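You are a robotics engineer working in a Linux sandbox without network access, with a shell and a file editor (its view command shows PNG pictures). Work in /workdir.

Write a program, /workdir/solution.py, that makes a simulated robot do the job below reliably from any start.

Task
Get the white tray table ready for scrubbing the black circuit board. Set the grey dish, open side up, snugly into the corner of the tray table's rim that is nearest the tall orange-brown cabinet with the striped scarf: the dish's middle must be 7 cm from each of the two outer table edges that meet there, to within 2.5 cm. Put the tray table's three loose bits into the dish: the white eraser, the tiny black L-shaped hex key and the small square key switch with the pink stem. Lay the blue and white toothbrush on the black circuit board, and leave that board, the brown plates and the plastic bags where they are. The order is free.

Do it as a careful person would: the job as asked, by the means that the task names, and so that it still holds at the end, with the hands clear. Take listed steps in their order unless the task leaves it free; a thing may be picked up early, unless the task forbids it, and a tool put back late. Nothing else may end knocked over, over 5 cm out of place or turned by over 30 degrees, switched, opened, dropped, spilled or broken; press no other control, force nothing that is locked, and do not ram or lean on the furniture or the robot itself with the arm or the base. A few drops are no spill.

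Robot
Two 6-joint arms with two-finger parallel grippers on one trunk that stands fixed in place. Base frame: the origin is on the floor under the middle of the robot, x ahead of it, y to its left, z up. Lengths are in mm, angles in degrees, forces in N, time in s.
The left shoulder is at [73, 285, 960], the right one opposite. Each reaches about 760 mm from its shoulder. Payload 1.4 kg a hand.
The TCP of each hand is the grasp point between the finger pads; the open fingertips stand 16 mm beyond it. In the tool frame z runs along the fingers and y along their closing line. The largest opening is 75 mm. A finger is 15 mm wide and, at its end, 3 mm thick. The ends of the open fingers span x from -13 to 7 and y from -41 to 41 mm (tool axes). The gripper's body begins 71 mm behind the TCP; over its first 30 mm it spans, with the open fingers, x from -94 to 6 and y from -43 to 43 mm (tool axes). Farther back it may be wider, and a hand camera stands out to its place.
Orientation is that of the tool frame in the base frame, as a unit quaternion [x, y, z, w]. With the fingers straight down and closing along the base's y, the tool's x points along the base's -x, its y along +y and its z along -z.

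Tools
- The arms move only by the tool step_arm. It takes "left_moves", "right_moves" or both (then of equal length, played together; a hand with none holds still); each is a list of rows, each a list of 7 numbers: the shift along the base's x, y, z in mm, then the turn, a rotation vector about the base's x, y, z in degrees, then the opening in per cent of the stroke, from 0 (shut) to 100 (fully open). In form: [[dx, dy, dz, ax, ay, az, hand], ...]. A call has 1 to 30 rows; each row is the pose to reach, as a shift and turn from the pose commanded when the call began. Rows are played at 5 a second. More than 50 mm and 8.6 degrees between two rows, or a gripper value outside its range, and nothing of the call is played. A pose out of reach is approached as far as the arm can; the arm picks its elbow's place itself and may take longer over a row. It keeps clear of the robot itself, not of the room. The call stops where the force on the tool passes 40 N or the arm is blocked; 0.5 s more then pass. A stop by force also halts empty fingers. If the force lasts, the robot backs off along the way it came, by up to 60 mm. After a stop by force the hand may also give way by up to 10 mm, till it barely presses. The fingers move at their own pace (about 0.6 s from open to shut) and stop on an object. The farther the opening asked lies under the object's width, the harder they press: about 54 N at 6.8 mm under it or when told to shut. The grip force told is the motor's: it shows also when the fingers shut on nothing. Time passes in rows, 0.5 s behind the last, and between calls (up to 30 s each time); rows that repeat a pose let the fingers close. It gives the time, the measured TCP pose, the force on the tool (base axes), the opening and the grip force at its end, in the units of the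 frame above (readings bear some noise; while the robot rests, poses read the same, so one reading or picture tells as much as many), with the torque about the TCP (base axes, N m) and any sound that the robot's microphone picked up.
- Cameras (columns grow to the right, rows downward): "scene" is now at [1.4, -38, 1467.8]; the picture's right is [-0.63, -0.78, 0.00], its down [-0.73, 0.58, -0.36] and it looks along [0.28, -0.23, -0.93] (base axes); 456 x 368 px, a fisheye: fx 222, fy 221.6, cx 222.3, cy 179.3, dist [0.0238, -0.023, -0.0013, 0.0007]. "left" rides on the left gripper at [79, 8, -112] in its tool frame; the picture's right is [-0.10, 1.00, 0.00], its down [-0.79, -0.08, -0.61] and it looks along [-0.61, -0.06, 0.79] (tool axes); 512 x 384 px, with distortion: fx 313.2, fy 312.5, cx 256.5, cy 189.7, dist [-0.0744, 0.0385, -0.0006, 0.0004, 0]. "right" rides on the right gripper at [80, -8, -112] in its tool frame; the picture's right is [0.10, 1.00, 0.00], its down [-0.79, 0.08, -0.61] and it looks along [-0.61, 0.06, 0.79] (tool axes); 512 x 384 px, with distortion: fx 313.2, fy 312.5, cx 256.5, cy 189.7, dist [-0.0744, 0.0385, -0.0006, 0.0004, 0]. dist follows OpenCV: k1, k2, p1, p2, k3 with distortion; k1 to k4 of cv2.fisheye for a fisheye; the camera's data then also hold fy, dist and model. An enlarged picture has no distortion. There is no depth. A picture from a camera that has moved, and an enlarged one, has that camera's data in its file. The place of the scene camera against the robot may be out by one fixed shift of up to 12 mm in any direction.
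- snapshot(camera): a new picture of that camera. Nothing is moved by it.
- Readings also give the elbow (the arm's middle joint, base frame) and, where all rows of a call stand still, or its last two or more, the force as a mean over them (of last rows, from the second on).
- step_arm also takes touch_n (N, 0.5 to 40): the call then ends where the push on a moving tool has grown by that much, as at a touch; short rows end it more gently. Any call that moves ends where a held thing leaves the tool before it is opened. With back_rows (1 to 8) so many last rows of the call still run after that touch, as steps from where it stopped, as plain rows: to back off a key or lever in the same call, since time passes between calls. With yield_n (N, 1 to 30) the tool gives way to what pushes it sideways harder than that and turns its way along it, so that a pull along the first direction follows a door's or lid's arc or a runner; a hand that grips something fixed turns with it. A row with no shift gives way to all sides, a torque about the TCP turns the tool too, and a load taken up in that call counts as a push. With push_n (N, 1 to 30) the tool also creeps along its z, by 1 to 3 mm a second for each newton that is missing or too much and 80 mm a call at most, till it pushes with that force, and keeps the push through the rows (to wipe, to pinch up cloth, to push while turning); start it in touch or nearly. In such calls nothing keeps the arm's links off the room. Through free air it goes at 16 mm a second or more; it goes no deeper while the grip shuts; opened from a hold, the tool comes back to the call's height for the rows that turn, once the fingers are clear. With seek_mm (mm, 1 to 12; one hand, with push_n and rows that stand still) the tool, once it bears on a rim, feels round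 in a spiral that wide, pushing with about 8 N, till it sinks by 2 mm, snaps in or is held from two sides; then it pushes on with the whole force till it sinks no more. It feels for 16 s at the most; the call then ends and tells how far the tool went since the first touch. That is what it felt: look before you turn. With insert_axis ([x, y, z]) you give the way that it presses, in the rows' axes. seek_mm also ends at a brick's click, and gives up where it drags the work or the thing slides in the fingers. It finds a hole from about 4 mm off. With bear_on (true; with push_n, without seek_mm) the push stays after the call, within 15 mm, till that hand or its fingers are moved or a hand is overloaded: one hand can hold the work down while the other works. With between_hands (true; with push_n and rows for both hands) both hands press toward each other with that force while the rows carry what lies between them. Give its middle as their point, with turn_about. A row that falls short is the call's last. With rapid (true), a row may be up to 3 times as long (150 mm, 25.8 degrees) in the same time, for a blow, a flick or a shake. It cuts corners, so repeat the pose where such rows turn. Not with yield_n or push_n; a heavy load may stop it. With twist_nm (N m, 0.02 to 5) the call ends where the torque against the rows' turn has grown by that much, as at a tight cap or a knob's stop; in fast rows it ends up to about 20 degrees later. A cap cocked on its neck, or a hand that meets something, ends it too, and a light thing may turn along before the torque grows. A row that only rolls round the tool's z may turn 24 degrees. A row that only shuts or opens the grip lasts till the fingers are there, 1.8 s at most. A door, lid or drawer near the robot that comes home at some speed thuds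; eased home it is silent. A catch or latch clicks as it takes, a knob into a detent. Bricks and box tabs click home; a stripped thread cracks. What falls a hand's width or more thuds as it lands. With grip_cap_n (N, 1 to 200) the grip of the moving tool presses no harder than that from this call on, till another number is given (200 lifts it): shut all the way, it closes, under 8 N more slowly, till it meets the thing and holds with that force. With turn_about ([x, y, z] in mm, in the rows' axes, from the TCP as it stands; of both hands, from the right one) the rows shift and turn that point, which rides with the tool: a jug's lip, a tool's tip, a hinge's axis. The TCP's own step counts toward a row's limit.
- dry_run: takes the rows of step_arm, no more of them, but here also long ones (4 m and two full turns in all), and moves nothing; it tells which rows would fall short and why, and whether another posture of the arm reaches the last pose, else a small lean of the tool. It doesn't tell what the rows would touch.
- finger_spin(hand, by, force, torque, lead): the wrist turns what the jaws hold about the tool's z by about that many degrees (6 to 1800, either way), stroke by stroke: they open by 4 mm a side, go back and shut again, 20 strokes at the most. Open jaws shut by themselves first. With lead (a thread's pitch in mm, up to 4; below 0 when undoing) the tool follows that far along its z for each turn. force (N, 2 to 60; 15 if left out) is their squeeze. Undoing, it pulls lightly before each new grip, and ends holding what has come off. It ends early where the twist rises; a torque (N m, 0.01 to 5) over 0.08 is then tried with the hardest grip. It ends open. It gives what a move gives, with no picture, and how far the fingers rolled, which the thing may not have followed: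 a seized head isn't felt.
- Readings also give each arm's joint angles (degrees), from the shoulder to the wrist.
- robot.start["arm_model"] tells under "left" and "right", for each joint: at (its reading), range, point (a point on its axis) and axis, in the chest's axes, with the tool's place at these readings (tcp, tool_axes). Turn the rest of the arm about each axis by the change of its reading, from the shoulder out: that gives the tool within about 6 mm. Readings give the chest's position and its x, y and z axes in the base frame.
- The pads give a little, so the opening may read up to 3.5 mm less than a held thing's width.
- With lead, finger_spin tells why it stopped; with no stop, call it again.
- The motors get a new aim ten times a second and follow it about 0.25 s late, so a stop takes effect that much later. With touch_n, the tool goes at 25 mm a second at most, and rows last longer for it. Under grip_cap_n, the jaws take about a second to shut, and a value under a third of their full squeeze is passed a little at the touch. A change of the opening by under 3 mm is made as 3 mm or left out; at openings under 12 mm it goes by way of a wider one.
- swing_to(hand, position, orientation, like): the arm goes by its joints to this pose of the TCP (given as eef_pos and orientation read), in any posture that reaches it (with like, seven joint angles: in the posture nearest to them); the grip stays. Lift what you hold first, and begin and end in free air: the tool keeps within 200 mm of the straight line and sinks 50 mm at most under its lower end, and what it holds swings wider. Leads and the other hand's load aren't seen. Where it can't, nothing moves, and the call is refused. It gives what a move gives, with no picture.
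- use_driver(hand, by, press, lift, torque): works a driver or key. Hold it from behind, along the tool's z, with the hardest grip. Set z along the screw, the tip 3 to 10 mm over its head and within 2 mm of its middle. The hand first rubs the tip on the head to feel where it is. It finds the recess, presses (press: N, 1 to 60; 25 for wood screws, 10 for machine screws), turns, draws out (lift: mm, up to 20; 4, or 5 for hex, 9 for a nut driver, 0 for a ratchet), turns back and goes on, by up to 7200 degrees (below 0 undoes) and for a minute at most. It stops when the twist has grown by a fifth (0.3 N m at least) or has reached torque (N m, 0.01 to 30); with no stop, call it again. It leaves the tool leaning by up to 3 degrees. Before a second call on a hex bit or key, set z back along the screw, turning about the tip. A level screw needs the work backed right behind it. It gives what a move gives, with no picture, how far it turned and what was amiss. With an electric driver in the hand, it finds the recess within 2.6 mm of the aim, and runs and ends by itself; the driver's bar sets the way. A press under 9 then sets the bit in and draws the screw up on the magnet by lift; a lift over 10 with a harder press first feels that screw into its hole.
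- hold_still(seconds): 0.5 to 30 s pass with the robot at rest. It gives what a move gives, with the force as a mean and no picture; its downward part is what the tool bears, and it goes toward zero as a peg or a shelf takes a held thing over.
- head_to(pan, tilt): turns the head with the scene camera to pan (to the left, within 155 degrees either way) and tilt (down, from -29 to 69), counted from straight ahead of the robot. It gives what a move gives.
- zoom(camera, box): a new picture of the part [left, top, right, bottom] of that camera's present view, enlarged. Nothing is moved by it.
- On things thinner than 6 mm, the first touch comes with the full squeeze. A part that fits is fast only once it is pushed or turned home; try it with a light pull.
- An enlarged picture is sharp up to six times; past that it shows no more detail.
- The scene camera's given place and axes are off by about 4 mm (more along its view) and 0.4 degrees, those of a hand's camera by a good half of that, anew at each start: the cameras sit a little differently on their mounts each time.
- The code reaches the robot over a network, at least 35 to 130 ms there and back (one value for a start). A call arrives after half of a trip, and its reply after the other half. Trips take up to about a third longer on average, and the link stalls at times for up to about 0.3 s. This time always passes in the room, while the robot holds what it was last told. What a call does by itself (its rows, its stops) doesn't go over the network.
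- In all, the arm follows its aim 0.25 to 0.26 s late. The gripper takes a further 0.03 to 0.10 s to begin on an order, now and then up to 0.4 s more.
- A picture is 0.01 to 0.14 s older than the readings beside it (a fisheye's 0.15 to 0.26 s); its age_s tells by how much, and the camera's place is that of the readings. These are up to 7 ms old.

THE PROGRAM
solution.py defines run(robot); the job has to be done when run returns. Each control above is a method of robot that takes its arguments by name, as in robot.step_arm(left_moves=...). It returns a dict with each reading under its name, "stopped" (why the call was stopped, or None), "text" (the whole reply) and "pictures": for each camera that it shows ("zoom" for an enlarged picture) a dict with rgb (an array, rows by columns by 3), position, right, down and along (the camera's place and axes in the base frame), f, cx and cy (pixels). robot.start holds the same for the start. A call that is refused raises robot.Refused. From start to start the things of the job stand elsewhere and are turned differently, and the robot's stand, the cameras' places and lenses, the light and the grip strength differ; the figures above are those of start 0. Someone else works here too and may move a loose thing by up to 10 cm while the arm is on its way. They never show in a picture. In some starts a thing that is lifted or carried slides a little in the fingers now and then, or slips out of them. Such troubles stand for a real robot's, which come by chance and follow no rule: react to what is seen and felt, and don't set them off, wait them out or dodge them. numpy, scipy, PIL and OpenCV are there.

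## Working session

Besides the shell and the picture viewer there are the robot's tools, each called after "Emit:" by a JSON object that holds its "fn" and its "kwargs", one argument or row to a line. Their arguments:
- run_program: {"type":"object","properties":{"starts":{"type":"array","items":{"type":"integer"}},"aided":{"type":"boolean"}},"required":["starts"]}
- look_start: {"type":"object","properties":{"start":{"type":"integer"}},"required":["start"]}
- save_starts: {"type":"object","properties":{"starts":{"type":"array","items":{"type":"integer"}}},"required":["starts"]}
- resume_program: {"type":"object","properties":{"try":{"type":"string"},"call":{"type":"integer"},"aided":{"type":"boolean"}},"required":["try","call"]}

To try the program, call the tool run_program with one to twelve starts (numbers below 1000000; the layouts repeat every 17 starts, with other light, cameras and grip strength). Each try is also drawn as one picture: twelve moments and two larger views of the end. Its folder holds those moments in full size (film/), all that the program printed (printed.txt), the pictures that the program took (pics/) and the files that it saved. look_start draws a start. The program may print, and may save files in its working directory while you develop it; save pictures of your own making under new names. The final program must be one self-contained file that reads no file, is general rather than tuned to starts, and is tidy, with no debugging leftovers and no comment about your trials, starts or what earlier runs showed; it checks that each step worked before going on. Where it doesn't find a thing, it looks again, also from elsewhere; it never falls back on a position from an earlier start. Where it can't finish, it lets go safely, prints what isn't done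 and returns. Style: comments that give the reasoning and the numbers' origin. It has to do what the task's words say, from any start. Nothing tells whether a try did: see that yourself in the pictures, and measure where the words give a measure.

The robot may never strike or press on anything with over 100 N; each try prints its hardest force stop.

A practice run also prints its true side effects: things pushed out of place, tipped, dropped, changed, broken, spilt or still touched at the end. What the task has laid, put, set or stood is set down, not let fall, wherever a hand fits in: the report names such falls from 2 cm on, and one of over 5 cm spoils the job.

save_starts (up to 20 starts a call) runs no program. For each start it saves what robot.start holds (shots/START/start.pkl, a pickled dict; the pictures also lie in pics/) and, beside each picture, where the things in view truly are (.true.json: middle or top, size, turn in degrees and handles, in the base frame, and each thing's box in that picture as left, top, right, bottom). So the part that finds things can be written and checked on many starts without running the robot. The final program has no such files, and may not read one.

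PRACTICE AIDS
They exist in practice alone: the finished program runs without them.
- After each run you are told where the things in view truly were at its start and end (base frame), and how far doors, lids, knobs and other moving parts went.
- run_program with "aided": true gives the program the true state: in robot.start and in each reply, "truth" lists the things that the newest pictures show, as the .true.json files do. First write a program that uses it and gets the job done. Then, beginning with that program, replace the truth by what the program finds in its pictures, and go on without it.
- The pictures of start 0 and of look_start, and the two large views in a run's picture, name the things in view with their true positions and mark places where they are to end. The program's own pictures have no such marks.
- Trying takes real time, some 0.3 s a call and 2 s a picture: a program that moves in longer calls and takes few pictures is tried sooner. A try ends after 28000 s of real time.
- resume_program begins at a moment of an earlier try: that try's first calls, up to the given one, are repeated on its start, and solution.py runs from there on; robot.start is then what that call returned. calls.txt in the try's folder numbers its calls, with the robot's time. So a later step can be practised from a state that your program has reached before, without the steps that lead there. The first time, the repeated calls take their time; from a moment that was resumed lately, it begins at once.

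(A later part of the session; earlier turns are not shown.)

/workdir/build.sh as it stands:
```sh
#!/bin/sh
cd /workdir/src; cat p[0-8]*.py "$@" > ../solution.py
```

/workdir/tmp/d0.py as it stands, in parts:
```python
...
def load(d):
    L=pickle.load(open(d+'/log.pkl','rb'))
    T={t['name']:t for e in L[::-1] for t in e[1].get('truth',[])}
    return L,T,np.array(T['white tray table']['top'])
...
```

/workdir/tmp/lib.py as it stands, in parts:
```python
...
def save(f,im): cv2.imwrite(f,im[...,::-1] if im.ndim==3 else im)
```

```bash
cd /workdir; cat src/p0_head.py src/p2_things.py
```

```text
"""Get the tray table ready for scrubbing the circuit board.

The eraser, the key switch and the hex key go into the grey dish, the toothbrush onto the board,
and the dish into the corner of the rim that is nearest the cabinet. The right arm does the work.

One loop does it all: survey the tray with the head's camera, move the first thing that isn't
where it belongs, and survey again. So every step is checked by the next survey, and a thing that
has slipped or has been moved by someone is simply found anew.

There is no depth, but everything lies on one flat top. Pictures are therefore redrawn as a map of
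that top, and a model of each thing is fitted to the map. The arm's readings are some degrees off,
so the hand's camera is first matched against the head's map to learn where the fingers truly are.
Heights are settled by touch.

Lengths are in millimetres and angles in degrees. Unless said otherwise, places are in the tray's
frame: the origin in the middle of its top, x away from the robot, y to the left, z up.
"""

import copy
from collections import namedtuple
from functools import cached_property

import cv2
import numpy as np
from scipy import ndimage
from scipy.spatial.transform import Rotation




# ----------------------------------------------------------------- the things
# Sizes are the things' own. Scores compare edges and hues with their surroundings, so that they
# hold under any light; "enough" lies between a thing's score and that of its best look-alike.

DISH, BRUSH, RIM = "grey dish", "toothbrush", "rim"
ERASER, SWITCH, HEX_KEY = BITS = ("eraser", "key switch", "hex key")
BOARD_TOP = 8  # the circuit board on its two plates

# Where the fingertips go in a thing's frame, the turn of their closing line from its y, the width
# between them, and how many millimetres of room it is worth to have a better grip instead.
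Grip = namedtuple("Grip", "place angle width cost")


def tally(view, points, votes, share=1.0):
    """The mean vote of the probes that are in sight; fewer than 60 % of them count for less."""
    weight = view.shows(points) * share
    whole = np.broadcast_to(share, weight.shape).sum(1)
    return (votes * weight).sum(1) / np.maximum(weight.sum(1), 0.6 * whole + 1e-6)


def walls(view, spots, length, width, corner, spacing):
    """Probes at the foot of a box's sides, their normals, and which sides face the camera."""
    points, normals = sides(length, width, 0, corner, spacing)
    points, normals = placed(spots, points), placed(spots * [0, 0, 0, 1], normals)
    return points, normals, ((view.eye - points) * normals).sum(-1) > 0


def each_side(length, width, corner, spacing):
    """For each of the four sides, which of the probes of walls() belong to it."""
    normals = sides(length, width, 0, corner, spacing)[1]
    return [(normals == normal).all(1) for normal in np.unique(normals, axis=0)]


def step_across(view, name, blur, points, normals):
    """A layer's value just inside an edge less its value just outside."""
    reach = normals * 1.6 * blur
    return view.read(name, blur, points - reach) - view.read(name, blur, points + reach)


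class Thing:
    """A thing in one way of lying. Its score, up to about 1, says how well it explains a view at
    a spot. It repeats after a turn by period; stride and twist are the steps of the search."""

    spot, match = None, 0.0
    rounding = 0  # of its footprint's corners

    def at(self, spot, match=0.0):
        thing = copy.copy(self)
        thing.spot, thing.match = np.asarray(spot, float), match
        return thing

    @property
    def pose(self):
        return flat(self.spot)

    @cached_property
    def body(self):
        """Points that mark its extent on the ground, in its own frame."""
        return lattice((-1, 1), (-1, 1), [0]) * [self.length / 2, self.width / 2, 0]

    def beyond(self, places):
        """How far places lie outside its footprint; below 0 inside."""
        local = (places[..., :2] - self.spot[:2]) @ self.pose[:2, :2]
        past = np.abs(local) - [self.length / 2, self.width / 2] + self.rounding
        return np.linalg.norm(past.clip(0), axis=-1) + past.max(-1).clip(None, 0) - self.rounding

    def find(self, view, support, near=None, radius=15, whole=True):
        """The thing where it fits a view best, or None. Support gives the height at which it
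        would rest at each place, and NaN where it can't be. A part of a thing is easily mistaken,
        so it has to be in sight as a whole unless that is waived."""
        stride = round(self.stride / view.step)
        places = view.ground[::stride, ::stride, :2]
        # What is seen of a thing lies beyond its foot, by its height's parallax.
        places = places + (view.eye[:2] - places) * self.height / 2 / view.eye[2]
        if near is None:
            places = places[(self.candidates(view) & (view.seen > 0))[::stride, ::stride]]
        else:
            places = places[np.linalg.norm(places - near[:2], axis=-1) < radius]
        places = np.c_[places, support(places)] if len(places) else np.zeros((0, 3))
        places = places[np.isfinite(places[:, 2])]
        if not len(places):
            return None
        yaws = np.arange(0, self.period, self.twist)
        corners = lattice((-1, 1), (-1, 1), [1]) * [self.length / 2 + 3, self.width / 2 + 3, self.height]
        scores = np.array([self.score(view, spots, self.stride / 2)
                           - 2 * whole * (view.shows(placed(spots, corners)).min(1) < 0.5)
                           for spots in (np.c_[places, np.full(len(places), yaw)] for yaw in yaws)])
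        peaks, found = scores.max(0), []
        while len(found) < 6 and peaks.max() > -1:  # blurred scores mislead, so several get a closer look
            i = peaks.argmax()
            found.append(self.refine(view, np.r_[places[i], yaws[scores[:, i].argmax()]]))
            peaks[np.linalg.norm(places - places[i], axis=1) < 2.5 * self.stride] = -1
        return max((thing for thing in found if thing.match > self.enough),
                   key=lambda thing: thing.match, default=None)

    def refine(self, view, spot):
        """Climb to the best spot nearby, in ever smaller steps on ever sharper pictures."""
        pattern = lattice(*[(-2, -1, 0, 1, 2)] * 2, [0], (-2, -1, 0, 1, 2))
        pattern *= [self.stride, self.stride, 0, self.twist]
        for scale in (0.5, 0.25, 0.12, 0.06):
            spots = spot + pattern * scale
            scores = self.score(view, spots, max(0.5, self.stride * scale * 0.8))
            spot = spots[scores.argmax()]
        return self.at(spot, float(scores.max()))


class Tray(Thing):
    length, width, height = 520, 400, 0
    period, stride, twist, enough = 180, 20, 6, 0.4
    half = np.array([length, width]) / 2
    top = 740  # above the floor; the fit to its edges takes up a few centimetres either way
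    rim_width, rim_height = 17, 7

    def candidates(self, view):
        return view.layer("white", 60) > -0.6

    def score(self, view, spots, blur):
        points, normals, _ = walls(view, spots, self.length, self.width, 30, 30)
        return tally(view, points, np.tanh(step_across(view, "white", max(blur, 4), points, normals) / 0.4))

    def edges(self, eye):
        """Points on its outline as seen from an eye, and the normals of the planes of sight."""
        points, normals = sides(self.length, self.width, 0, 30, 6)
        facing = ((eye - points) * normals).sum(1, keepdims=True) > 0
        # Seen from outside, the white ends at the underside; else on the rim's rounded flank.
        points += np.where(facing, [0, 0, -11], [0, 0, 0.5] - 1.7 * normals)
        across = np.cross(np.cross([0, 0, 1], normals), eye - points)
        return points, across / np.linalg.norm(across, axis=1, keepdims=True)


class Dish(Thing):
    name = DISH
    length, width, height = 115, 95, 18
    period, stride, twist, enough = 180, 5, 7.5, 0.64
    wall, floor, rounding = 2.5, 4, 10  # the thickness of its side and of its bottom; its corners
    # It is wider than the hand opens, so it is pinched by a side, one fingertip on its bottom.
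    grips = ([Grip((x, y, 4), 0, 2.5, abs(x) / 15) for x in (-24, -12, 0, 12, 24) for y in (-46.2, 46.2)]
             + [Grip((x, y, 4), 90, 2.5, abs(y) / 15) for x in (-56.2, 56.2) for y in (-14, 0, 14)])

    def candidates(self, view):
        return (view.layer("light", 12) < -0.15) & (view.layer("light", 12) > -1.2)

    def score(self, view, spots, blur):
        points, normals, facing = walls(view, spots, self.length, self.width, 12, 10)
        top = points + [0, 0, self.height - 1.5]  # the lip is rounded off
        # Its outline is the foot of the near sides and the lip of the far ones. The far sides
        # differ from their shadow mostly in hue, which therefore counts three times.
        outline = np.where(facing[..., None], points, top)
        step = step_across(view, "colour", blur, outline, normals)
        contrast = np.hypot(step.mean(-1), 3 * np.maximum(step[..., 2] - step[..., 0], 0))
        # Behind the near lip the eye falls on the shaded bottom.
        lip = top - normals * self.wall
        shade = -step_across(view, "light", blur, lip, normals)
        edge = tally(view, np.hstack([outline, lip]), np.tanh(np.hstack([contrast / 0.15, shade / 0.25])),
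                     np.hstack([np.ones(facing.shape), facing]))
        # Along its sides the bottom is a plain grey, between the tray's white and the board's black.
        inner = top - normals * 8
        grey = np.minimum(np.tanh((0.85 - np.abs(view.read("light", blur, inner) + 0.95)) / 0.2),
                          1.5 - view.read("busy", 2, inner) / 0.04)
        return 0.75 * edge + 0.25 * tally(view, inner, grey.clip(-1, 1))


class Eraser(Thing):
    name = ERASER
    length, width, height = 45, 24, 12
    period, stride, twist, enough = 180, 3, 12, 0.55
    grips = ([Grip((x, 0, 0), 0, 24, abs(x) / 8) for x in (-12, -6, 0, 6, 12)]
             + [Grip((0, y, 0), 90, 45, 1.5 + abs(y) / 4) for y in (-4, 0, 4)])

    def candidates(self, view):
        lighter = view.layer("light", 3) > view.layer("light", 16) - 0.02
        return lighter & (view.layer("busy", 2) < 0.015) & (view.layer("busy", 10) > 0.005)

    def score(self, view, spots, blur):
        # White on white: its top is lighter than the soft shadow that lies all round it. Where
        # a side is in sight, that may be lighter or darker than the top. In the dish or on the
        # board, which are darker, it has to stand out more.
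        shape = (self.length, self.width, 3, 4.5)
        points, normals, facing = walls(view, spots, *shape)
        top = points + [0, 0, self.height - 2]  # its edges are rounded off
        lip = step_across(view, "light", blur, top, normals)
        foot = step_across(view, "light", blur, points, normals)
        contrast = np.where(facing, np.abs(lip) + foot.clip(0), lip)
        votes = np.tanh(contrast / np.where(spots[:, 2:3] > 0, 0.2, 0.08))
        # Two sides are also found in any nook between dark things, so the worst side counts.
        worst = np.min([1 - tally(view, top, 1 - votes, side) for side in each_side(*shape)], axis=0)
        face = placed(spots, lattice(np.linspace(-18, 18, 5), (-7, 0, 7), [self.height]))
        return 0.55 * tally(view, top, votes) + 0.45 * worst - 0.4 * self.flaws(view, face, blur)

    @staticmethod
    def flaws(view, face, blur):
        """How far points on its faces are from being plain and white."""
        flaws = np.maximum(view.read("busy", 1, face) / 0.03, -view.read("white", blur, face) - 0.55)
        return tally(view, face, flaws.clip(0, 2))


class ToppledEraser(Eraser):
    """The eraser on a long, narrow side, as a slip may leave it. It keeps the wide grips."""

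    length, width, height = 45, 12, 24
    period, stride, twist, enough = 180, 2, 9, 0.4

    def candidates(self, view):
        plain = (view.layer("white", 3) > -0.8) & (view.layer("busy", 2) < 0.04)
        return plain & (view.layer("busy", 8) > 0.005)

    def score(self, view, spots, blur):
        # Each side of its outline may be lighter or darker than the ground, but is one sharp edge:
        # the second, wider step takes out the soft slope of a shadow.
        shape = (self.length - 1, self.width - 1, 1.5, 3)
        points, normals, facing = walls(view, spots, *shape)
        outline = points + np.where(facing[..., None], [0, 0, 0.5], [0, 0, self.height - 1.5])
        sharp, soft = (step_across(view, "light", size, outline, normals) for size in (blur, 3 * blur))
        votes = np.tanh((sharp - 0.4 * soft) / np.where(spots[:, 2:3] > 0, 0.15, 0.06))
        edges = np.abs([tally(view, outline, votes, side) for side in each_side(*shape)])
        face = placed(spots, lattice(np.linspace(-17, 17, 5), [0], (self.height / 2, self.height)))
        return (edges.mean(0) + edges.min(0)) / 2 - 0.22 * self.flaws(view, face, blur)


class Switch(Thing):
    name = SWITCH
    length, width, height = 16, 16, 15
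    period, stride, twist, enough = 90, 2, 15, 0.7
    grips = ([Grip((x, 0, 0), 0, 15, abs(x) / 2) for x in (-4, 0, 4)]
             + [Grip((0, y, 0), 90, 15, abs(y) / 2) for y in (-4, 0, 4)])

    def candidates(self, view):
        return cv2.dilate(view.layer("pink", 1), disc(7 / view.step)) > 0.05

    def score(self, view, spots, blur):
        # A black base 14 mm square and 6 high, a white cap up to 11 mm, a pink stem on it.
        points, normals, facing = walls(view, spots, 14, 14, 2.5, 3)
        foot = np.tanh(-step_across(view, "light", blur, points, normals) / 0.4)
        seam = points - normals * 0.5 + [0, 0, 6]
        cap = np.tanh(step_across(view, "light", blur, seam, normals) / 0.4)
        stem = view.read("pink", max(blur, 0.8), placed(spots, [[0, 0, 13.5]]))[:, 0]
        around = view.read("pink", 0.8, placed(spots, lattice((-5, 5), (-5, 5), [11]))).max(1)
        shape = (tally(view, points, foot, facing) + tally(view, seam, cap, facing)) / 2
        return 0.6 * shape + 0.4 * np.tanh((stem - np.maximum(around, 0)) / 0.12)


class ToppledSwitch(Thing):
    """The switch on its side, as a slip may leave it. Its stem may be hidden then, so it is found
    and held by its black base, which stands on edge at x = 0, with the cap to either side."""

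    name = SWITCH
    length, width, height = 22, 16, 15
    period, stride, twist, enough = 180, 2, 20, 0.42
    grips = [Grip((0, 0, 0), 0, 15, 0), Grip((0, 0, 0), 90, 22, 3)]
    # Probes on each face that can show, its normal, and whether it is black.
    faces = ((lattice((-1.5, 1.5), (-5, 0, 5), [14]), (0, 0, 1), True),
             (lattice([-3], (-5, 0, 5), (2, 7, 12)), (-1, 0, 0), True),
             (lattice([0], [7], (3, 11)), (0, 1, 0), True),
             (lattice([0], [-7], (3, 11)), (0, -1, 0), True),
             (lattice([6], (-4, 0, 4), [13]), (0, 0, 1), False),
             (lattice([8], (-4, 4), (4, 10)), (1, 0, 0), False))

    def candidates(self, view):
        return (view.layer("light", 4) < view.layer("light", 14) - 0.12) & (view.layer("light", 14) > -1.2)

    def score(self, view, spots, blur):
        # Shadows in the dish can look like it, so a find on the bare top goes before one in there.
        fits = [self._fit(view, spots + [0, 0, 0, flip], blur) for flip in (0, 180)]
        return np.maximum(*fits) - 0.12 * (spots[:, 2] > 0)

    def _fit(self, view, spots, blur):
        probes = [(point, normal, black) for face, normal, black in self.faces for point in face]
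        points, normals, black = map(np.array, zip(*probes))
        points, normals = placed(spots, points), placed(spots * [0, 0, 0, 1], normals)
        rays = view.eye - points
        facing = (rays * normals).sum(-1) > 0.25 * np.linalg.norm(rays, axis=-1)
        light = view.read("light", blur, points)
        level = tally(view, points, light, facing & black)[:, None]
        # The base is evenly dark, darker than any shadow, and all round it it is lighter again.
        ring, outward, near = walls(view, spots, 7, 15, 1, 4)
        ring += 2.5 * outward + np.where(near[..., None], 0, [0, 0, 14])
        contrast = np.sort((view.read("light", blur, ring) - level) * view.shows(ring))
        dimmest = contrast[:, :contrast.shape[1] // 2]
        uneven = np.abs(light - level) / dimmest[:, -1:].clip(0.2)
        return (0.5 * np.tanh(dimmest / 0.5).mean(1)
                + 0.2 * tally(view, points, np.tanh((light - level) / 0.5), facing & ~black)
                - 0.6 * tally(view, points, uneven, facing & black) - (level[:, 0] + 1).clip(0))


class HexKey(Thing):
    name = HEX_KEY
    length, width, height = 32, 13, 2
    period, stride, twist, enough = 360, 2, 10, 0.73

    def __init__(self, side):
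        """Side is 1 or -1: the way, along y, that the short leg points from the long one."""
        mirror = np.array([1, side, 1])
        self.body = np.r_[lattice(np.linspace(-12.5, 15, 10), [-5.5], [1]),
                          lattice([-15], (-3, -0.3, 2.4, 5), [1])] * mirror
        self.across = np.array([[0, 1, 0]] * 10 + [[1, 0, 0]] * 4)
        self.clear = np.array([[20, -5.5, 1], [-20, -5.5, 1], [-15, -10.5, 1], [-15, 10.5, 1], [-21, 2, 1],
                               [-6, -12, 1], [8, -12, 1], [-5, 2, 1], [8, 1, 1]]) * mirror
        # By the long leg, clear of the short one; or else from end to end.
        self.grips = [Grip((x, -5.5 * side, 0), 0, 2.3, abs(x - 3) / 4) for x in (3, 9)]
        self.grips.append(Grip((0, -4.5 * side, 0), 90, self.length, 4))

    def beyond(self, places):
        legs = apply(self.pose, self.body)[:, :2]
        return np.min([np.linalg.norm(places[..., :2] - point, axis=-1) for point in legs], axis=0) - 1.5

    def candidates(self, view):
        thin = view.layer("light", 2.5) - view.layer("light", 0.6)
        lines = cv2.dilate(thin, disc(7 / view.step)) > 0.1
        return lines & (view.layer("dark", 4) < 0.25) & (view.layer("light", 6) > -1.7)

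    def score(self, view, spots, blur):
        # A thin line that is darker than both its banks, and ends where the key ends.
        line, bank = placed(spots, self.body), self.across * (1.8 + 1.5 * blur)
        banks = np.minimum(view.read("light", blur, placed(spots, self.body + bank)),
                           view.read("light", blur, placed(spots, self.body - bank)))
        ridge = np.tanh((banks - view.read("light", blur, line)) * (0.5 + blur) / 0.25)
        stray = np.tanh(view.read("dark", blur, placed(spots, self.clear)) / 0.5).mean(1)
        # Any crack looks like the long leg, so the short one counts nearly as much.
        long, short = (tally(view, line, ridge, share) for share in self.across.T[1::-1])
        return 0.55 * long + 0.45 * short - 0.8 * stray


class Brush(Thing):
    name = BRUSH
    length, width, height = 190, 15, 17
    period, stride, twist, enough = 360, 4, 6, 0.5
    # Along x, toward the head: the blue sleeve runs from -72 to 0 mm, with these half widths.
    sleeve = np.array([[-66, 7.0], [-56, 7.4], [-46, 7.5], [-36, 7.4], [-26, 7.0], [-16, 6.4], [-6, 5.7]])
    # Best on the sleeve near the middle, where it hangs level.
    grips = [Grip((x, 0, 0), 0, width, abs(x + 15) / 15)
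             for x, width in ((-55, 15), (-35, 15), (-15, 13), (5, 11), (30, 8))]

    def candidates(self, view):
        sleeve = cv2.erode(view.blue, disc(2 / view.step)) > 0.6
        return cv2.distanceTransform((~sleeve).astype(np.uint8), cv2.DIST_L2, 3) * view.step < 14

    def score(self, view, spots, blur):
        x, half = np.r_[self.sleeve, self.sleeve * [1, -1]].T
        points = np.r_[np.c_[x, half, 0 * x + 5], lattice((-72, 0), (-2, 0, 2), [7.5])]
        normals = np.r_[np.c_[0 * x, np.sign(half), 0 * x], lattice((-1, 1), (0, 0, 0), [0])]
        points, normals = placed(spots, points), placed(spots * [0, 0, 0, 1], normals)
        sleeve = tally(view, points, step_across(view, "blue", max(blur, 0.8), points, normals))
        # The head's end is the one where the white neck goes on, to the bristles.
        neck = lattice((28, 38, 48, 58), [0], [6])
        banks = np.maximum(*(view.read("light", blur, placed(spots, neck + [0, y, 0])) for y in (-7, 7)))
        neck, bristles = placed(spots, neck), placed(spots, lattice((70, 78, 86), [0], [14]))
        ridge = np.tanh((view.read("light", blur, neck) - banks) / 0.08)
        rough = np.tanh(view.read("busy", 2, bristles) / 0.03)
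        head = (ridge * view.shows(neck)).mean(1) + (rough * view.shows(bristles)).mean(1)
        return 0.9 * sleeve + 0.1 * head


TRAY = Tray()
# The dish comes first, since it carries what lies in it.
FORMS = {DISH: [Dish()], BRUSH: [Brush()], ERASER: [Eraser()], SWITCH: [Switch()],
         HEX_KEY: [HexKey(1), HexKey(-1)]}
# These are less distinct, and are only looked for when a thing isn't found the right way up.
TOPPLED = (ToppledEraser(), ToppledSwitch())
```

```bash
cd /workdir; cat src/p1_geometry.py src/dev.py; cat tmp/pv.py tmp/notes.py
```

```text
# ----------------------------------------------------------------- geometry

def frame(rotation=np.eye(3), place=(0, 0, 0)):
    """A 4 x 4 pose from a rotation matrix and a position."""
    pose = np.eye(4)
    pose[:3, :3], pose[:3, 3] = rotation, place
    return pose


def turn(rotation_vector):
    """The matrix of a rotation vector given in degrees."""
    return Rotation.from_rotvec(rotation_vector, degrees=True).as_matrix()


def apply(pose, points):
    return np.asarray(points, float) @ pose[:3, :3].T + pose[:3, 3]


def nudged(pose, change):
    """The pose shifted by change[:3] and turned about its own origin by change[3:]."""
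    return frame(turn(change[3:]) @ pose[:3, :3], pose[:3, 3] + change[:3])


def difference(pose, other):
    """The change for which nudged(other, change) is pose."""
    spin = Rotation.from_matrix(pose[:3, :3] @ other[:3, :3].T).as_rotvec(degrees=True)
    return np.r_[pose[:3, 3] - other[:3, 3], spin]


def flat(spot):
    """The pose of a spot. A spot is [x, y, z, yaw]: where a thing's foot lies on the tray."""
    return frame(turn([0, 0, spot[3]]), spot[:3])


def placed(spots, points):
    """Points of a thing (m x 3) as they lie at each of n spots (n x m x 3)."""
    spots = np.atleast_2d(spots).astype(np.float32)
    x, y, z = np.asarray(points, np.float32).T
    cos, sin = np.cos(np.radians(spots[:, 3:])), np.sin(np.radians(spots[:, 3:]))
    return np.stack([spots[:, :1] + cos * x - sin * y, spots[:, 1:2] + sin * x + cos * y,
                     spots[:, 2:3] + z], -1)


def lattice(*axes):
    """Every combination of the given values, one to a row."""
    return np.stack(np.meshgrid(*axes, indexing="ij"), -1).reshape(-1, len(axes)).astype(float)


def wrapped(angle, period=360.0):
    return (angle + period / 2) % period - period / 2


def sides(length, width, height, corner, spacing):
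    """Points on the straight parts of a rectangle's sides, and their outward normals."""
    points, normals = [], []
    for normal, reach, span in (((1, 0), length, width), ((-1, 0), length, width),
                                ((0, 1), width, length), ((0, -1), width, length)):
        count = max(2, round((span - 2 * corner) / spacing) + 1)
        for along in np.linspace(corner - span / 2, span / 2 - corner, count):
            points.append([normal[0] * reach / 2 + normal[1] * along,
                           normal[1] * reach / 2 + normal[0] * along, height])
            normals.append([*normal, 0])
    return np.array(points, float), np.array(normals, float)


# ----------------------------------------------------------------- pictures

def lookup(image, pixels):
    """The image at fractional [column, row] positions, for an array of any shape."""
    count = pixels[..., 0].size
    padded = np.zeros((-(-count // 1024) * 1024, 2), np.float32)  # remap wants a short, wide map
    padded[:count] = pixels.reshape(-1, 2)
    values = cv2.remap(image, padded.reshape(-1, 1024, 2), None, cv2.INTER_LINEAR,
                       borderMode=cv2.BORDER_REPLICATE)
    return values.reshape(len(padded), -1)[:count].reshape(pixels.shape[:-1] + image.shape[2:])


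def blurred(image, sigma, weight=None):
    """Gaussian blur; with a weight, of only those pixels that it lets count."""
    if weight is None:
        return cv2.GaussianBlur(image, (0, 0), sigma)
    return blurred(image * weight, sigma) / (blurred(weight, sigma) + 1e-6)


def disc(radius):
    size = 2 * round(radius) + 1
    return cv2.getStructuringElement(cv2.MORPH_ELLIPSE, (size, size))


class Camera:
    """One picture, and the pose that it was taken from (at first, as the robot gives it)."""

    def __init__(self, picture):
        self.data = picture
        self.rgb = np.asarray(picture["rgb"], np.float32)
        axes = np.stack([picture["right"], picture["down"], picture["along"]], 1)
        self.pose = frame(Rotation.from_matrix(axes).as_matrix(), picture["position"])
        self.free = np.zeros(self.rgb.shape[:2], np.uint8)  # 0: the border or the robot's own hand
        self.free[2:-2, 2:-2] = 1

    def at(self, pose):
        moved = copy.copy(self)
        moved.pose = pose
        return moved

    @property
    def eye(self):
        return self.pose[:3, 3]

    def project(self, points):
        """Pixels of points, by OpenCV's lens models."""
        local = (np.asarray(points, float) - self.eye) @ self.pose[:3, :3]
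        depth = np.maximum(local[..., 2], 1e-3)
        x, y = local[..., 0] / depth, local[..., 1] / depth
        k = self.data.get("dist")
        if k is not None and self.data["model"] == "fisheye":
            radius = np.hypot(x, y) + 1e-9
            angle = np.arctan(radius)
            scale = angle * np.polyval([*k[::-1], 1], angle ** 2) / radius
            x, y = x * scale, y * scale
        elif k is not None:
            r2 = np.minimum(x * x + y * y, 1.5)  # beyond the picture's corners the model folds back
            scale = np.polyval([k[4], k[1], k[0], 1], r2)
            x, y = (x * scale + 2 * k[2] * x * y + k[3] * (r2 + 2 * x * x),
                    y * scale + 2 * k[3] * x * y + k[2] * (r2 + 2 * y * y))
        return np.stack([self.data["f"] * x + self.data["cx"],
                         self.data.get("fy", self.data["f"]) * y + self.data["cy"]], -1)

    def sample(self, points):
        """The colours at points, and whether the picture shows them."""
        pixels = self.project(points)
        return lookup(self.rgb, pixels), lookup(self.free, pixels) > 0


class TopView:
    """Pictures from one eye point, redrawn as a map of the tray's top (rows x, columns y)."""

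    def __init__(self, cameras, low, high, step):
        self.eye, self.low, self.step = cameras[0].eye, np.array(low, float), step
        xs, ys = np.arange(low[0], high[0], step), np.arange(low[1], high[1], step)
        self.ground = lattice(xs, ys, [0]).reshape(len(xs), len(ys), 3)
        total, weight = 0.0, 0.0
        for camera in cameras:  # overlaps are faded into each other, so that no seam shows
            pixels = camera.project(self.ground)
            share = lookup(cv2.distanceTransform(camera.free, cv2.DIST_L2, 3), pixels)
            total, weight = total + lookup(camera.rgb, pixels) * share[..., None], weight + share
        self.seen = (weight > 0.5).astype(np.float32)
        # Logarithms turn ratios, which the light's strength leaves alone, into differences.
        # The 8 keeps the grain of black pixels small. The tray fills most of the view and is
        # white, so the median takes the colour cast out.
        colour = np.log(total / np.maximum(weight, 1e-6)[..., None] + 8).astype(np.float32)
        shown = colour[self.seen > 0] if self.seen.any() else colour.reshape(-1, 3)
        bright = shown[shown.sum(1) >= np.median(shown.sum(1))]
        self.colour = (colour - np.median(bright, 0)) * self.seen[..., None]
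        self.light = self.colour.mean(2)
        self._layers = {}

    def pixels(self, points):
        """Where points show in the map: what stands above the top is seen shifted away."""
        stretch = self.eye[2] / (self.eye[2] - points[..., 2:])
        ground = self.eye[:2] + (points[..., :2] - self.eye[:2]) * stretch
        return (ground - self.low)[..., ::-1] / self.step

    def layer(self, name, blur):
        """A picture of one property, blurred by so many millimetres."""
        if (name, blur) not in self._layers:
            if name == "colour":
                image = np.dstack([self.smooth(self.colour[..., i], blur) for i in range(3)])
            else:
                image = self.smooth(getattr(self, name), blur)
            self._layers[name, blur] = image
        return self._layers[name, blur]

    def read(self, name, blur, points):
        return lookup(self.layer(name, blur), self.pixels(points))

    def shows(self, points):
        return lookup(self.inside, self.pixels(points))

    def smooth(self, image, millimetres):
        return blurred(image, millimetres / self.step, self.seen)

    @cached_property
    def inside(self):
        """What is seen, less a margin in which blurred values can't be trusted."""
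        return cv2.erode(self.seen, disc(1.5 / self.step), borderValue=0)

    @cached_property
    def white(self):
        """The weakest of the three colours: low on wood as well as on anything dark."""
        return self.colour.min(2)

    @cached_property
    def blue(self):
        """0 to 1. Blue over red is about 0.8 on the brush's grip, 0.2 on the dish."""
        return np.clip((self.smooth(self.colour[..., 2] - self.colour[..., 0], 0.5) - 0.25) / 0.35, 0, 1)

    @cached_property
    def pink(self):
        """Red over green beyond what a warm light gives (that takes from blue, too)."""
        red, green, blue = np.moveaxis(self.colour, 2, 0)
        return red - green - 0.6 * np.maximum(green - blue, 0)

    @cached_property
    def dark(self):
        """How much darker a patch up to 12 mm across is than what lies around it."""
        light = self.smooth(self.light, 0.4)
        return cv2.morphologyEx(light, cv2.MORPH_BLACKHAT, disc(6 / self.step))

    @cached_property
    def busy(self):
        """Fine detail: high at edges and on texture, low on the bare top and in soft shadows."""
        return np.abs(self.smooth(self.light, 0.8) - self.smooth(self.light, 2.0))

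# ---- development only
import pickle as _pickle
class _Recorder:
    def __init__(s, robot):
        s._r = robot; s.start = robot.start; s.Refused = robot.Refused; s.log = [('start', {}, robot.start)]
    def __getattr__(s, name):
        f = getattr(s._r, name)
        def call(**kw):
            r = f(**kw); s.log.append((name, kw, r)); return r
        return call
NOTES = []
def note(*a, **k):
    NOTES.append((len(_REC.log), a, k))
_inner_run = run
def run(robot):
    global _REC
    _REC = _Recorder(robot)
    np.set_printoptions(precision=1, suppress=True, linewidth=200)
    try:
        _inner_run(_REC)
    finally:
        _pickle.dump((_REC.log, NOTES), open('log.pkl', 'wb'))
def _wrap(cls, name, after=None, before=None):
    f = getattr(cls, name)
    def g(s, *a, **k):
        if before: before(s, *a)
        try: r = f(s, *a, **k)
        except Setback as e:
            note("setback", name, str(e)); raise
        if after: after(s, r, *a)
        return r
    setattr(cls, name, g)
_wrap(Job, "look", lambda s, r: note("survey", *[f"{type(t).__name__} {t.spot} {t.match:.2f};" for n, t in s.survey.things.items()]))
_wrap(Job, "see_again", lambda s, r, t: note("again", t.name, r.spot - t.spot, r.match, r is t))
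_wrap(Job, "transfer", None, lambda s, t, p: note("plan", t.name, tips_of(t.pose @ p.hold), yaw_of(t.pose @ p.hold), np.degrees(np.arccos(min(1, -p.hold[2, 2]))), p.opening, p.goal))
_wrap(Hand, "_play", lambda s, r, c, *a: note("at", tips_of(s.pose), c[:3], np.array(s.reply["right_ft_force"]), s.reply["right_opening"]))
_wrap(Hand, "grip", lambda s, r, o: o == 0 and note("shut", r))
_wrap(Hand, "touch_down", lambda s, r, g: note("down", r))
_wrap(Survey, "search", lambda s, r, n, v, e: v is not s.view and note("search", n, n in s.things and (s.things[n].spot, round(s.things[n].match, 2))))
_wrap(Landmarks, "locate", lambda s, r, *a: note("likeness", r and r[0]))
# pv.py run idx,idx : mosaics from a try's saved pictures
from d0 import *
import json
from PIL import Image
def pic(f):
    d=json.load(open(f[:-3]+'json')); d['rgb']=np.array(Image.open(f).convert('RGB')); return d
def psurveys(d):
    fs=sorted(glob.glob('/workdir/runs/'+d+'/pics/*.png'),key=lambda f:int(os.path.basename(f).split('_')[0]))
    tray=find_tray(pic([f for f in fs if 'scene' in f][-1])); z=[f for f in fs if 'zoom' in f]; S=[]
    for i in range(0,len(z),4):
        S.append((os.path.basename(z[i])[:3],[c.at(np.linalg.inv(tray)@c.pose) for c in map(Camera,map(pic,z[i:i+4]))]))
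    return S,tray
if __name__=='__main__':
    ims=[]
    for a in sys.argv[1:]:
        d,ks=a.split(':'); S,tray=psurveys(d); print([s[0] for s in S])
        for k in ks.split(','):
            c=S[int(k)][1]; ims.append(show(TopView(fit_to_edges(c) or c,(-265,-235),(150,215),.85)))
    while len(ims)>3 and len(ims)%3: ims.append(ims[0]*0)
    save('/workdir/tmp/a.png',np.vstack([np.hstack(ims[i:i+3]) for i in range(0,len(ims),3)]))
import pickle,sys,numpy as np
np.set_printoptions(precision=1,suppress=True,linewidth=200)
args=sys.argv[1:]; rng=None; skip=('at','likeness')
if args[0].startswith('-'): rng=list(map(int,args.pop(0)[1:].split(':'))); skip=()
for d in args:
    log,N=pickle.load(open(d+'/log.pkl','rb')); print('==',d,len(log))
    for i,a,k in N:
        if a[0] in skip or (rng and not rng[0]<=i<=rng[1]): continue
        print(i,*[round(float(x),2) if isinstance(x,(float,np.floating)) else x for x in a])
```

```bash
cd /workdir; cat runs/013_start514/printed.txt; ls runs/013_start514; sed -n 80,140p runs/013_start514/calls.txt | cut -c1-220; ls runs/013_start514/pics | grep png | tr '\n' ' '
```

```text
Setback with the hex key: it is not seen where it was.
Setback with the hex key: nothing is felt under the hand.
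Not done, or not seen to be: eraser, key switch, hex key, grey dish.
calls.txt
film
film.png
pics
printed.txt
solution.py
80 130.2 s step_arm
81 131.4 s step_arm
82 132.7 s step_arm
83 134.7 s step_arm
84 138.9 s step_arm
85 139.2 s zoom
86 139.6 s zoom
87 139.9 s zoom
88 140.3 s zoom
89 171.1 s step_arm
90 172.8 s step_arm
91 173.1 s snapshot
92 176.9 s step_arm
93 177.2 s zoom
94 177.5 s zoom
95 177.8 s zoom
96 178.2 s zoom
97 189.8 s step_arm
98 191.8 s step_arm
99 192.1 s snapshot
100 194.3 s step_arm
101 195.7 s step_arm
102 196.8 s step_arm
103 198.2 s step_arm
104 199.7 s step_arm
105 201.1 s step_arm
106 204.1 s step_arm
107 205.9 s step_arm
108 207.7 s step_arm
109 209.0 s step_arm
110 210.2 s step_arm
111 211.6 s step_arm
112 213.0 s step_arm
113 214.9 s step_arm
114 216.4 s step_arm
115 217.8 s step_arm
116 219.3 s step_arm
117 220.6 s step_arm
118 222.1 s step_arm
119 223.3 s step_arm
120 225.2 s step_arm
121 227.5 s step_arm
122 228.8 s step_arm
123 230.4 s step_arm
124 232.0 s step_arm
125 233.4 s step_arm
126 234.8 s step_arm
127 236.6 s step_arm
128 238.1 s step_arm
129 240.4 s step_arm
130 242.2 s step_arm
131 243.5 s step_arm
132 244.7 s step_arm
133 246.0 s step_arm
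134 247.6 s step_arm
135 249.2 s step_arm
136 250.9 s step_arm
137 255.2 s step_arm
138 255.5 s zoom
139 255.8 s zoom
140 256.2 s zoom
000_left.png 000_right.png 000_scene.png 003_scene.png 004_zoom.png 005_zoom.png 006_zoom.png 007_zoom.png 010_right.png 012_right.png 015_right.png 017_right.png 020_right.png 023_zoom.png 024_zoom.png 025_zoom.png 026_zoom.png 030_right.png 064_zoom.png 065_zoom.png 066_zoom.png 067_zoom.png 071_right.png 102_zoom.png 103_zoom.png 104_zoom.png 105_zoom.png 109_right.png 111_zoom.png 112_zoom.png 113_zoom.png 114_zoom.png 118_right.png 162_zoom.png 163_zoom.png 164_zoom.png 165_zoom.png 169_right.png 195_zoom.png 196_zoom.png 197_zoom.png 198_zoom.png 201_right.png 203_right.png 205_right.png 207_right.png 209_right.png 212_right.png 214_right.png 216_right.png 218_right.png 220_right.png 223_right.png 225_right.png 227_right.png 229_right.png 231_right.png 233_right.png 236_right.png 238_right.png 240_right.png 242_right.png 244_right.png 247_right.png 249_right.png 251_right.png 253_right.png 255_right.png 257_right.png 260_right.png 262_right.png 264_right.png 266_right.png 268_right.png 270_right.png 272_right.png 275_right.png 277_right.png 279_right.png 281_right.png 283_right.png 285_right.png 287_right.png 289_right.png 292_right.png 294_right.png 296_right.png 298_right.png 300_right.png 302_right.png 305_right.png 330_zoom.png 331_zoom.png 332_zoom.png 333_zoom.png 335_right.png 337_right.png 339_right.png 342_right.png 344_right.png 346_right.png 348_right.png 350_right.png 352_right.png 354_right.png 356_right.png 358_right.png 361_right.png 363_right.png 365_right.png 367_right.png 369_right.png 371_right.png 373_right.png 375_right.png 377_right.png 379_right.png 382_right.png 384_right.png 386_right.png 388_right.png 390_right.png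 392_right.png 394_right.png 396_right.png 398_right.png 400_right.png 403_right.png 405_right.png 407_right.png 409_right.png 411_right.png 413_right.png 415_right.png 417_right.png 419_right.png 421_right.png 423_right.png 425_right.png 428_right.png 430_right.png 432_right.png 434_right.png 437_right.png 461_zoom.png 462_zoom.png 463_zoom.png 464_zoom.png 466_right.png 468_right.png 470_right.png 473_right.png 475_right.png 477_right.png 479_right.png 481_right.png 483_right.png 485_right.png 487_right.png 489_right.png 491_right.png 493_right.png 495_right.png 498_right.png 500_right.png 502_right.png 504_right.png 506_right.png 508_right.png 510_right.png 512_right.png 514_right.png 516_right.png 518_right.png 520_right.png 523_right.png 525_right.png 527_right.png 529_right.png 531_right.png 533_right.png 535_right.png 537_right.png 539_right.png 541_right.png 543_right.png 545_right.png 547_right.png 549_right.png 551_right.png 554_right.png 556_right.png 558_right.png 560_right.png 562_right.png 564_right.png 567_right.png 594_zoom.png 595_zoom.png 596_zoom.png 597_zoom.png 599_right.png 601_right.png 603_right.png 605_right.png 607_right.png 610_right.png 612_right.png 614_right.png 616_right.png 618_right.png 620_right.png 622_right.png 624_right.png 626_right.png 628_right.png 630_right.png 632_right.png 634_right.png 636_right.png 638_right.png 640_right.png 643_right.png 645_right.png 647_right.png 649_right.png 651_right.png 653_right.png 655_right.png 657_right.png 659_right.png 661_right.png 663_right.png 665_right.png 667_right.png 669_right.png 671_right.png 673_right.png 675_right.png 677_right.png 680_right.png 682_right.png 684_right.png 686_right.png 688_right.png 690_right.png 692_right.png 694_right.png 696_right.png 
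```

```bash
cd /workdir/tmp; cat d0.py; python pv.py 013_start514:2,3,4,5,6,7
```

```text
import pickle,glob,sys,os,time
exec(''.join(open(f).read() for f in sorted(glob.glob('/workdir/src/p[0-8]*.py'))))
from lib import save
np.set_printoptions(precision=2,suppress=True,linewidth=190)
NAMES={DISH:"grey test dish",BRUSH:"flux brush",ERASER:"white eraser",SWITCH:"pink stem key switch",HEX_KEY:"small hex key"}
def note(*a,**k): pass
RUNS=sorted(glob.glob('/workdir/runs/004_*'))
def load(d):
    L=pickle.load(open(d+'/log.pkl','rb'))
    T={t['name']:t for e in L[::-1] for t in e[1].get('truth',[])}
    return L,T,np.array(T['white tray table']['top'])
def tiles(L,tray):
    cams=[Camera(e[1]['pictures']['zoom']) for e in L if e[0]=='stile']
    return fit_to_edges([c.at(np.linalg.inv(tray)@c.pose) for c in cams])
def truth(T,th,o,yaw=0):
    t=T[NAMES[th]]; c=np.array(t['centre'])-o
    if th==HEX_KEY: c=c+turn([0,0,t['yaw']-63])@[3,3.9,0]
    return np.r_[c[:2],t['foot_top_z'][0]-740+(th==HEX_KEY),t['yaw']+{ERASER:90,HEX_KEY:-63}.get(th,0)]
def show(tv): return np.clip(np.exp(tv.colour*.8)*200,0,255)[::-1,::-1].astype(np.uint8)
['004', '023', '064', '102', '111', '162', '195', '330', '461', '594']
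```

View /workdir/tmp/a.png

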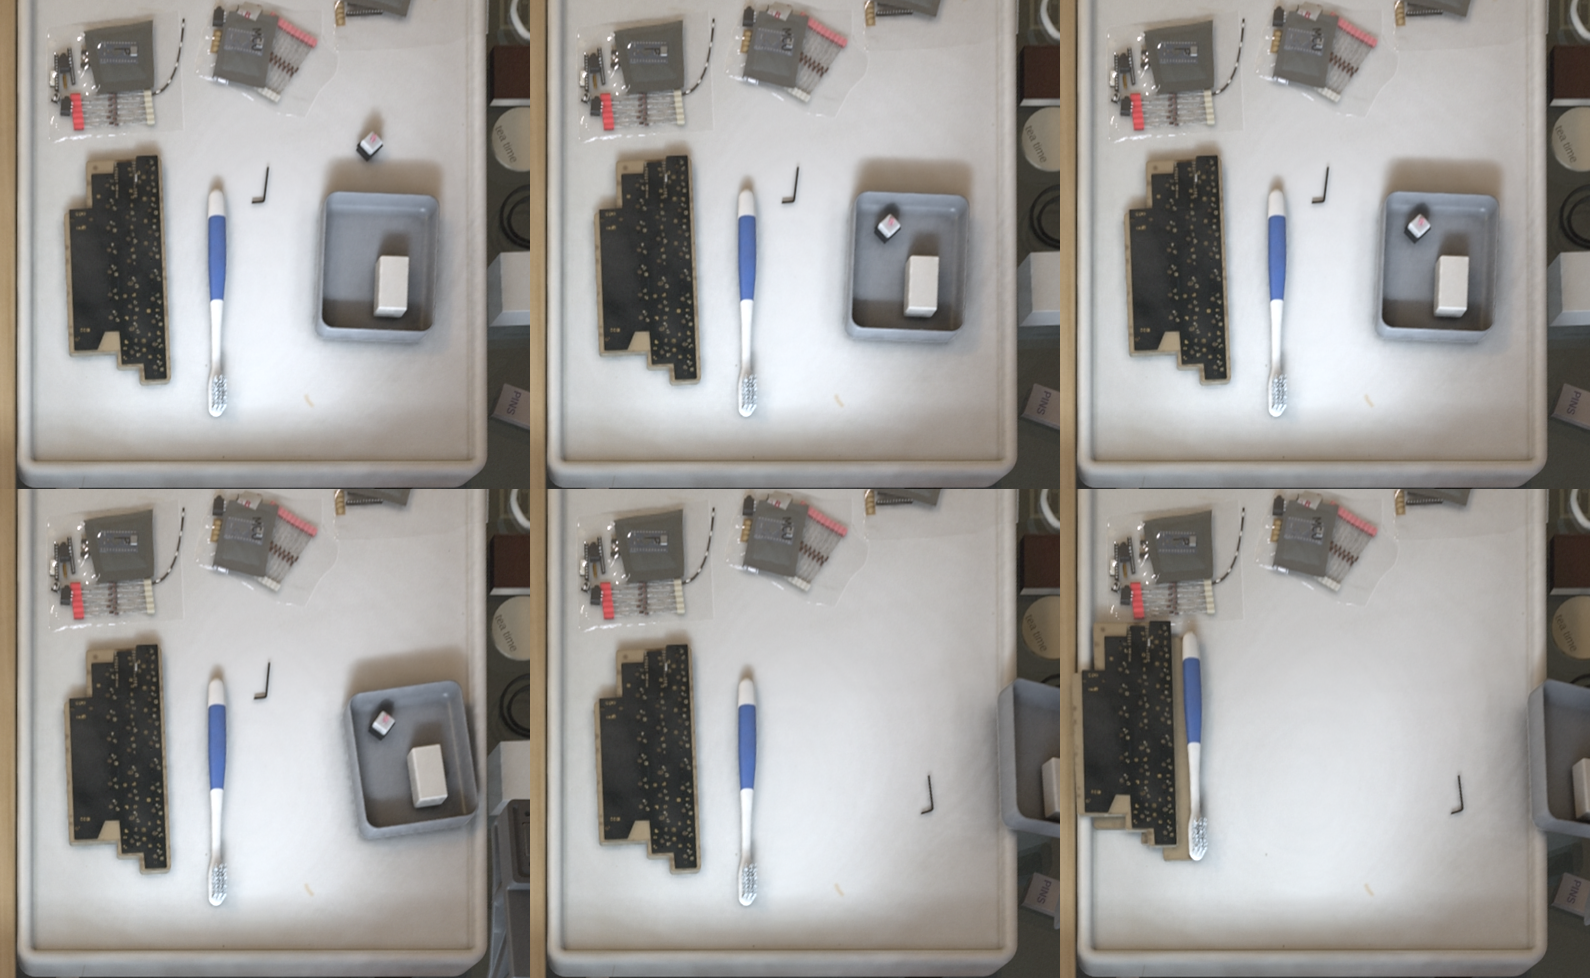

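```bash
cd /workdir; ./build.sh dev.py; cd tmp; python - <<'E'
from PIL import Image
import numpy as np, json
d='/workdir/runs/013_start514/pics/'
fs=['071','109','118','169','201','203']
ims=[np.array(Image.open(d+f+'_right.png').convert('RGB')) for f in fs]
Image.fromarray(np.vstack([np.hstack(ims[:3]),np.hstack(ims[3:])])).save('a.png')
for f in fs:
    j=json.load(open(d+f+'_right.json')); print(f,j['position'],j['right'],j['along'])
E
```

```text
071 [534.6, -397.9, 856.5] [-0.7601, 0.6498, -0.0068] [0.6051, 0.7039, -0.372]
109 [492.6, -214.0, 906.4] [-0.0093, 0.9997, -0.0189] [0.7982, -0.004, -0.6024]
118 [492.9, -213.5, 898.3] [-0.0127, 0.9998, -0.0165] [0.7932, 0.0001, -0.609]
169 [481.0, -218.8, 875.1] [-0.0432, 0.9988, -0.0223] [0.7685, 0.0189, -0.6395]
201 [488.0, -413.3, 923.6] [-0.9966, 0.079, 0.0219] [0.0272, 0.5709, -0.8206]
203 [493.1, -352.8, 915.2] [-0.9958, 0.0679, 0.0609] [-0.0058, 0.6198, -0.7848]
```

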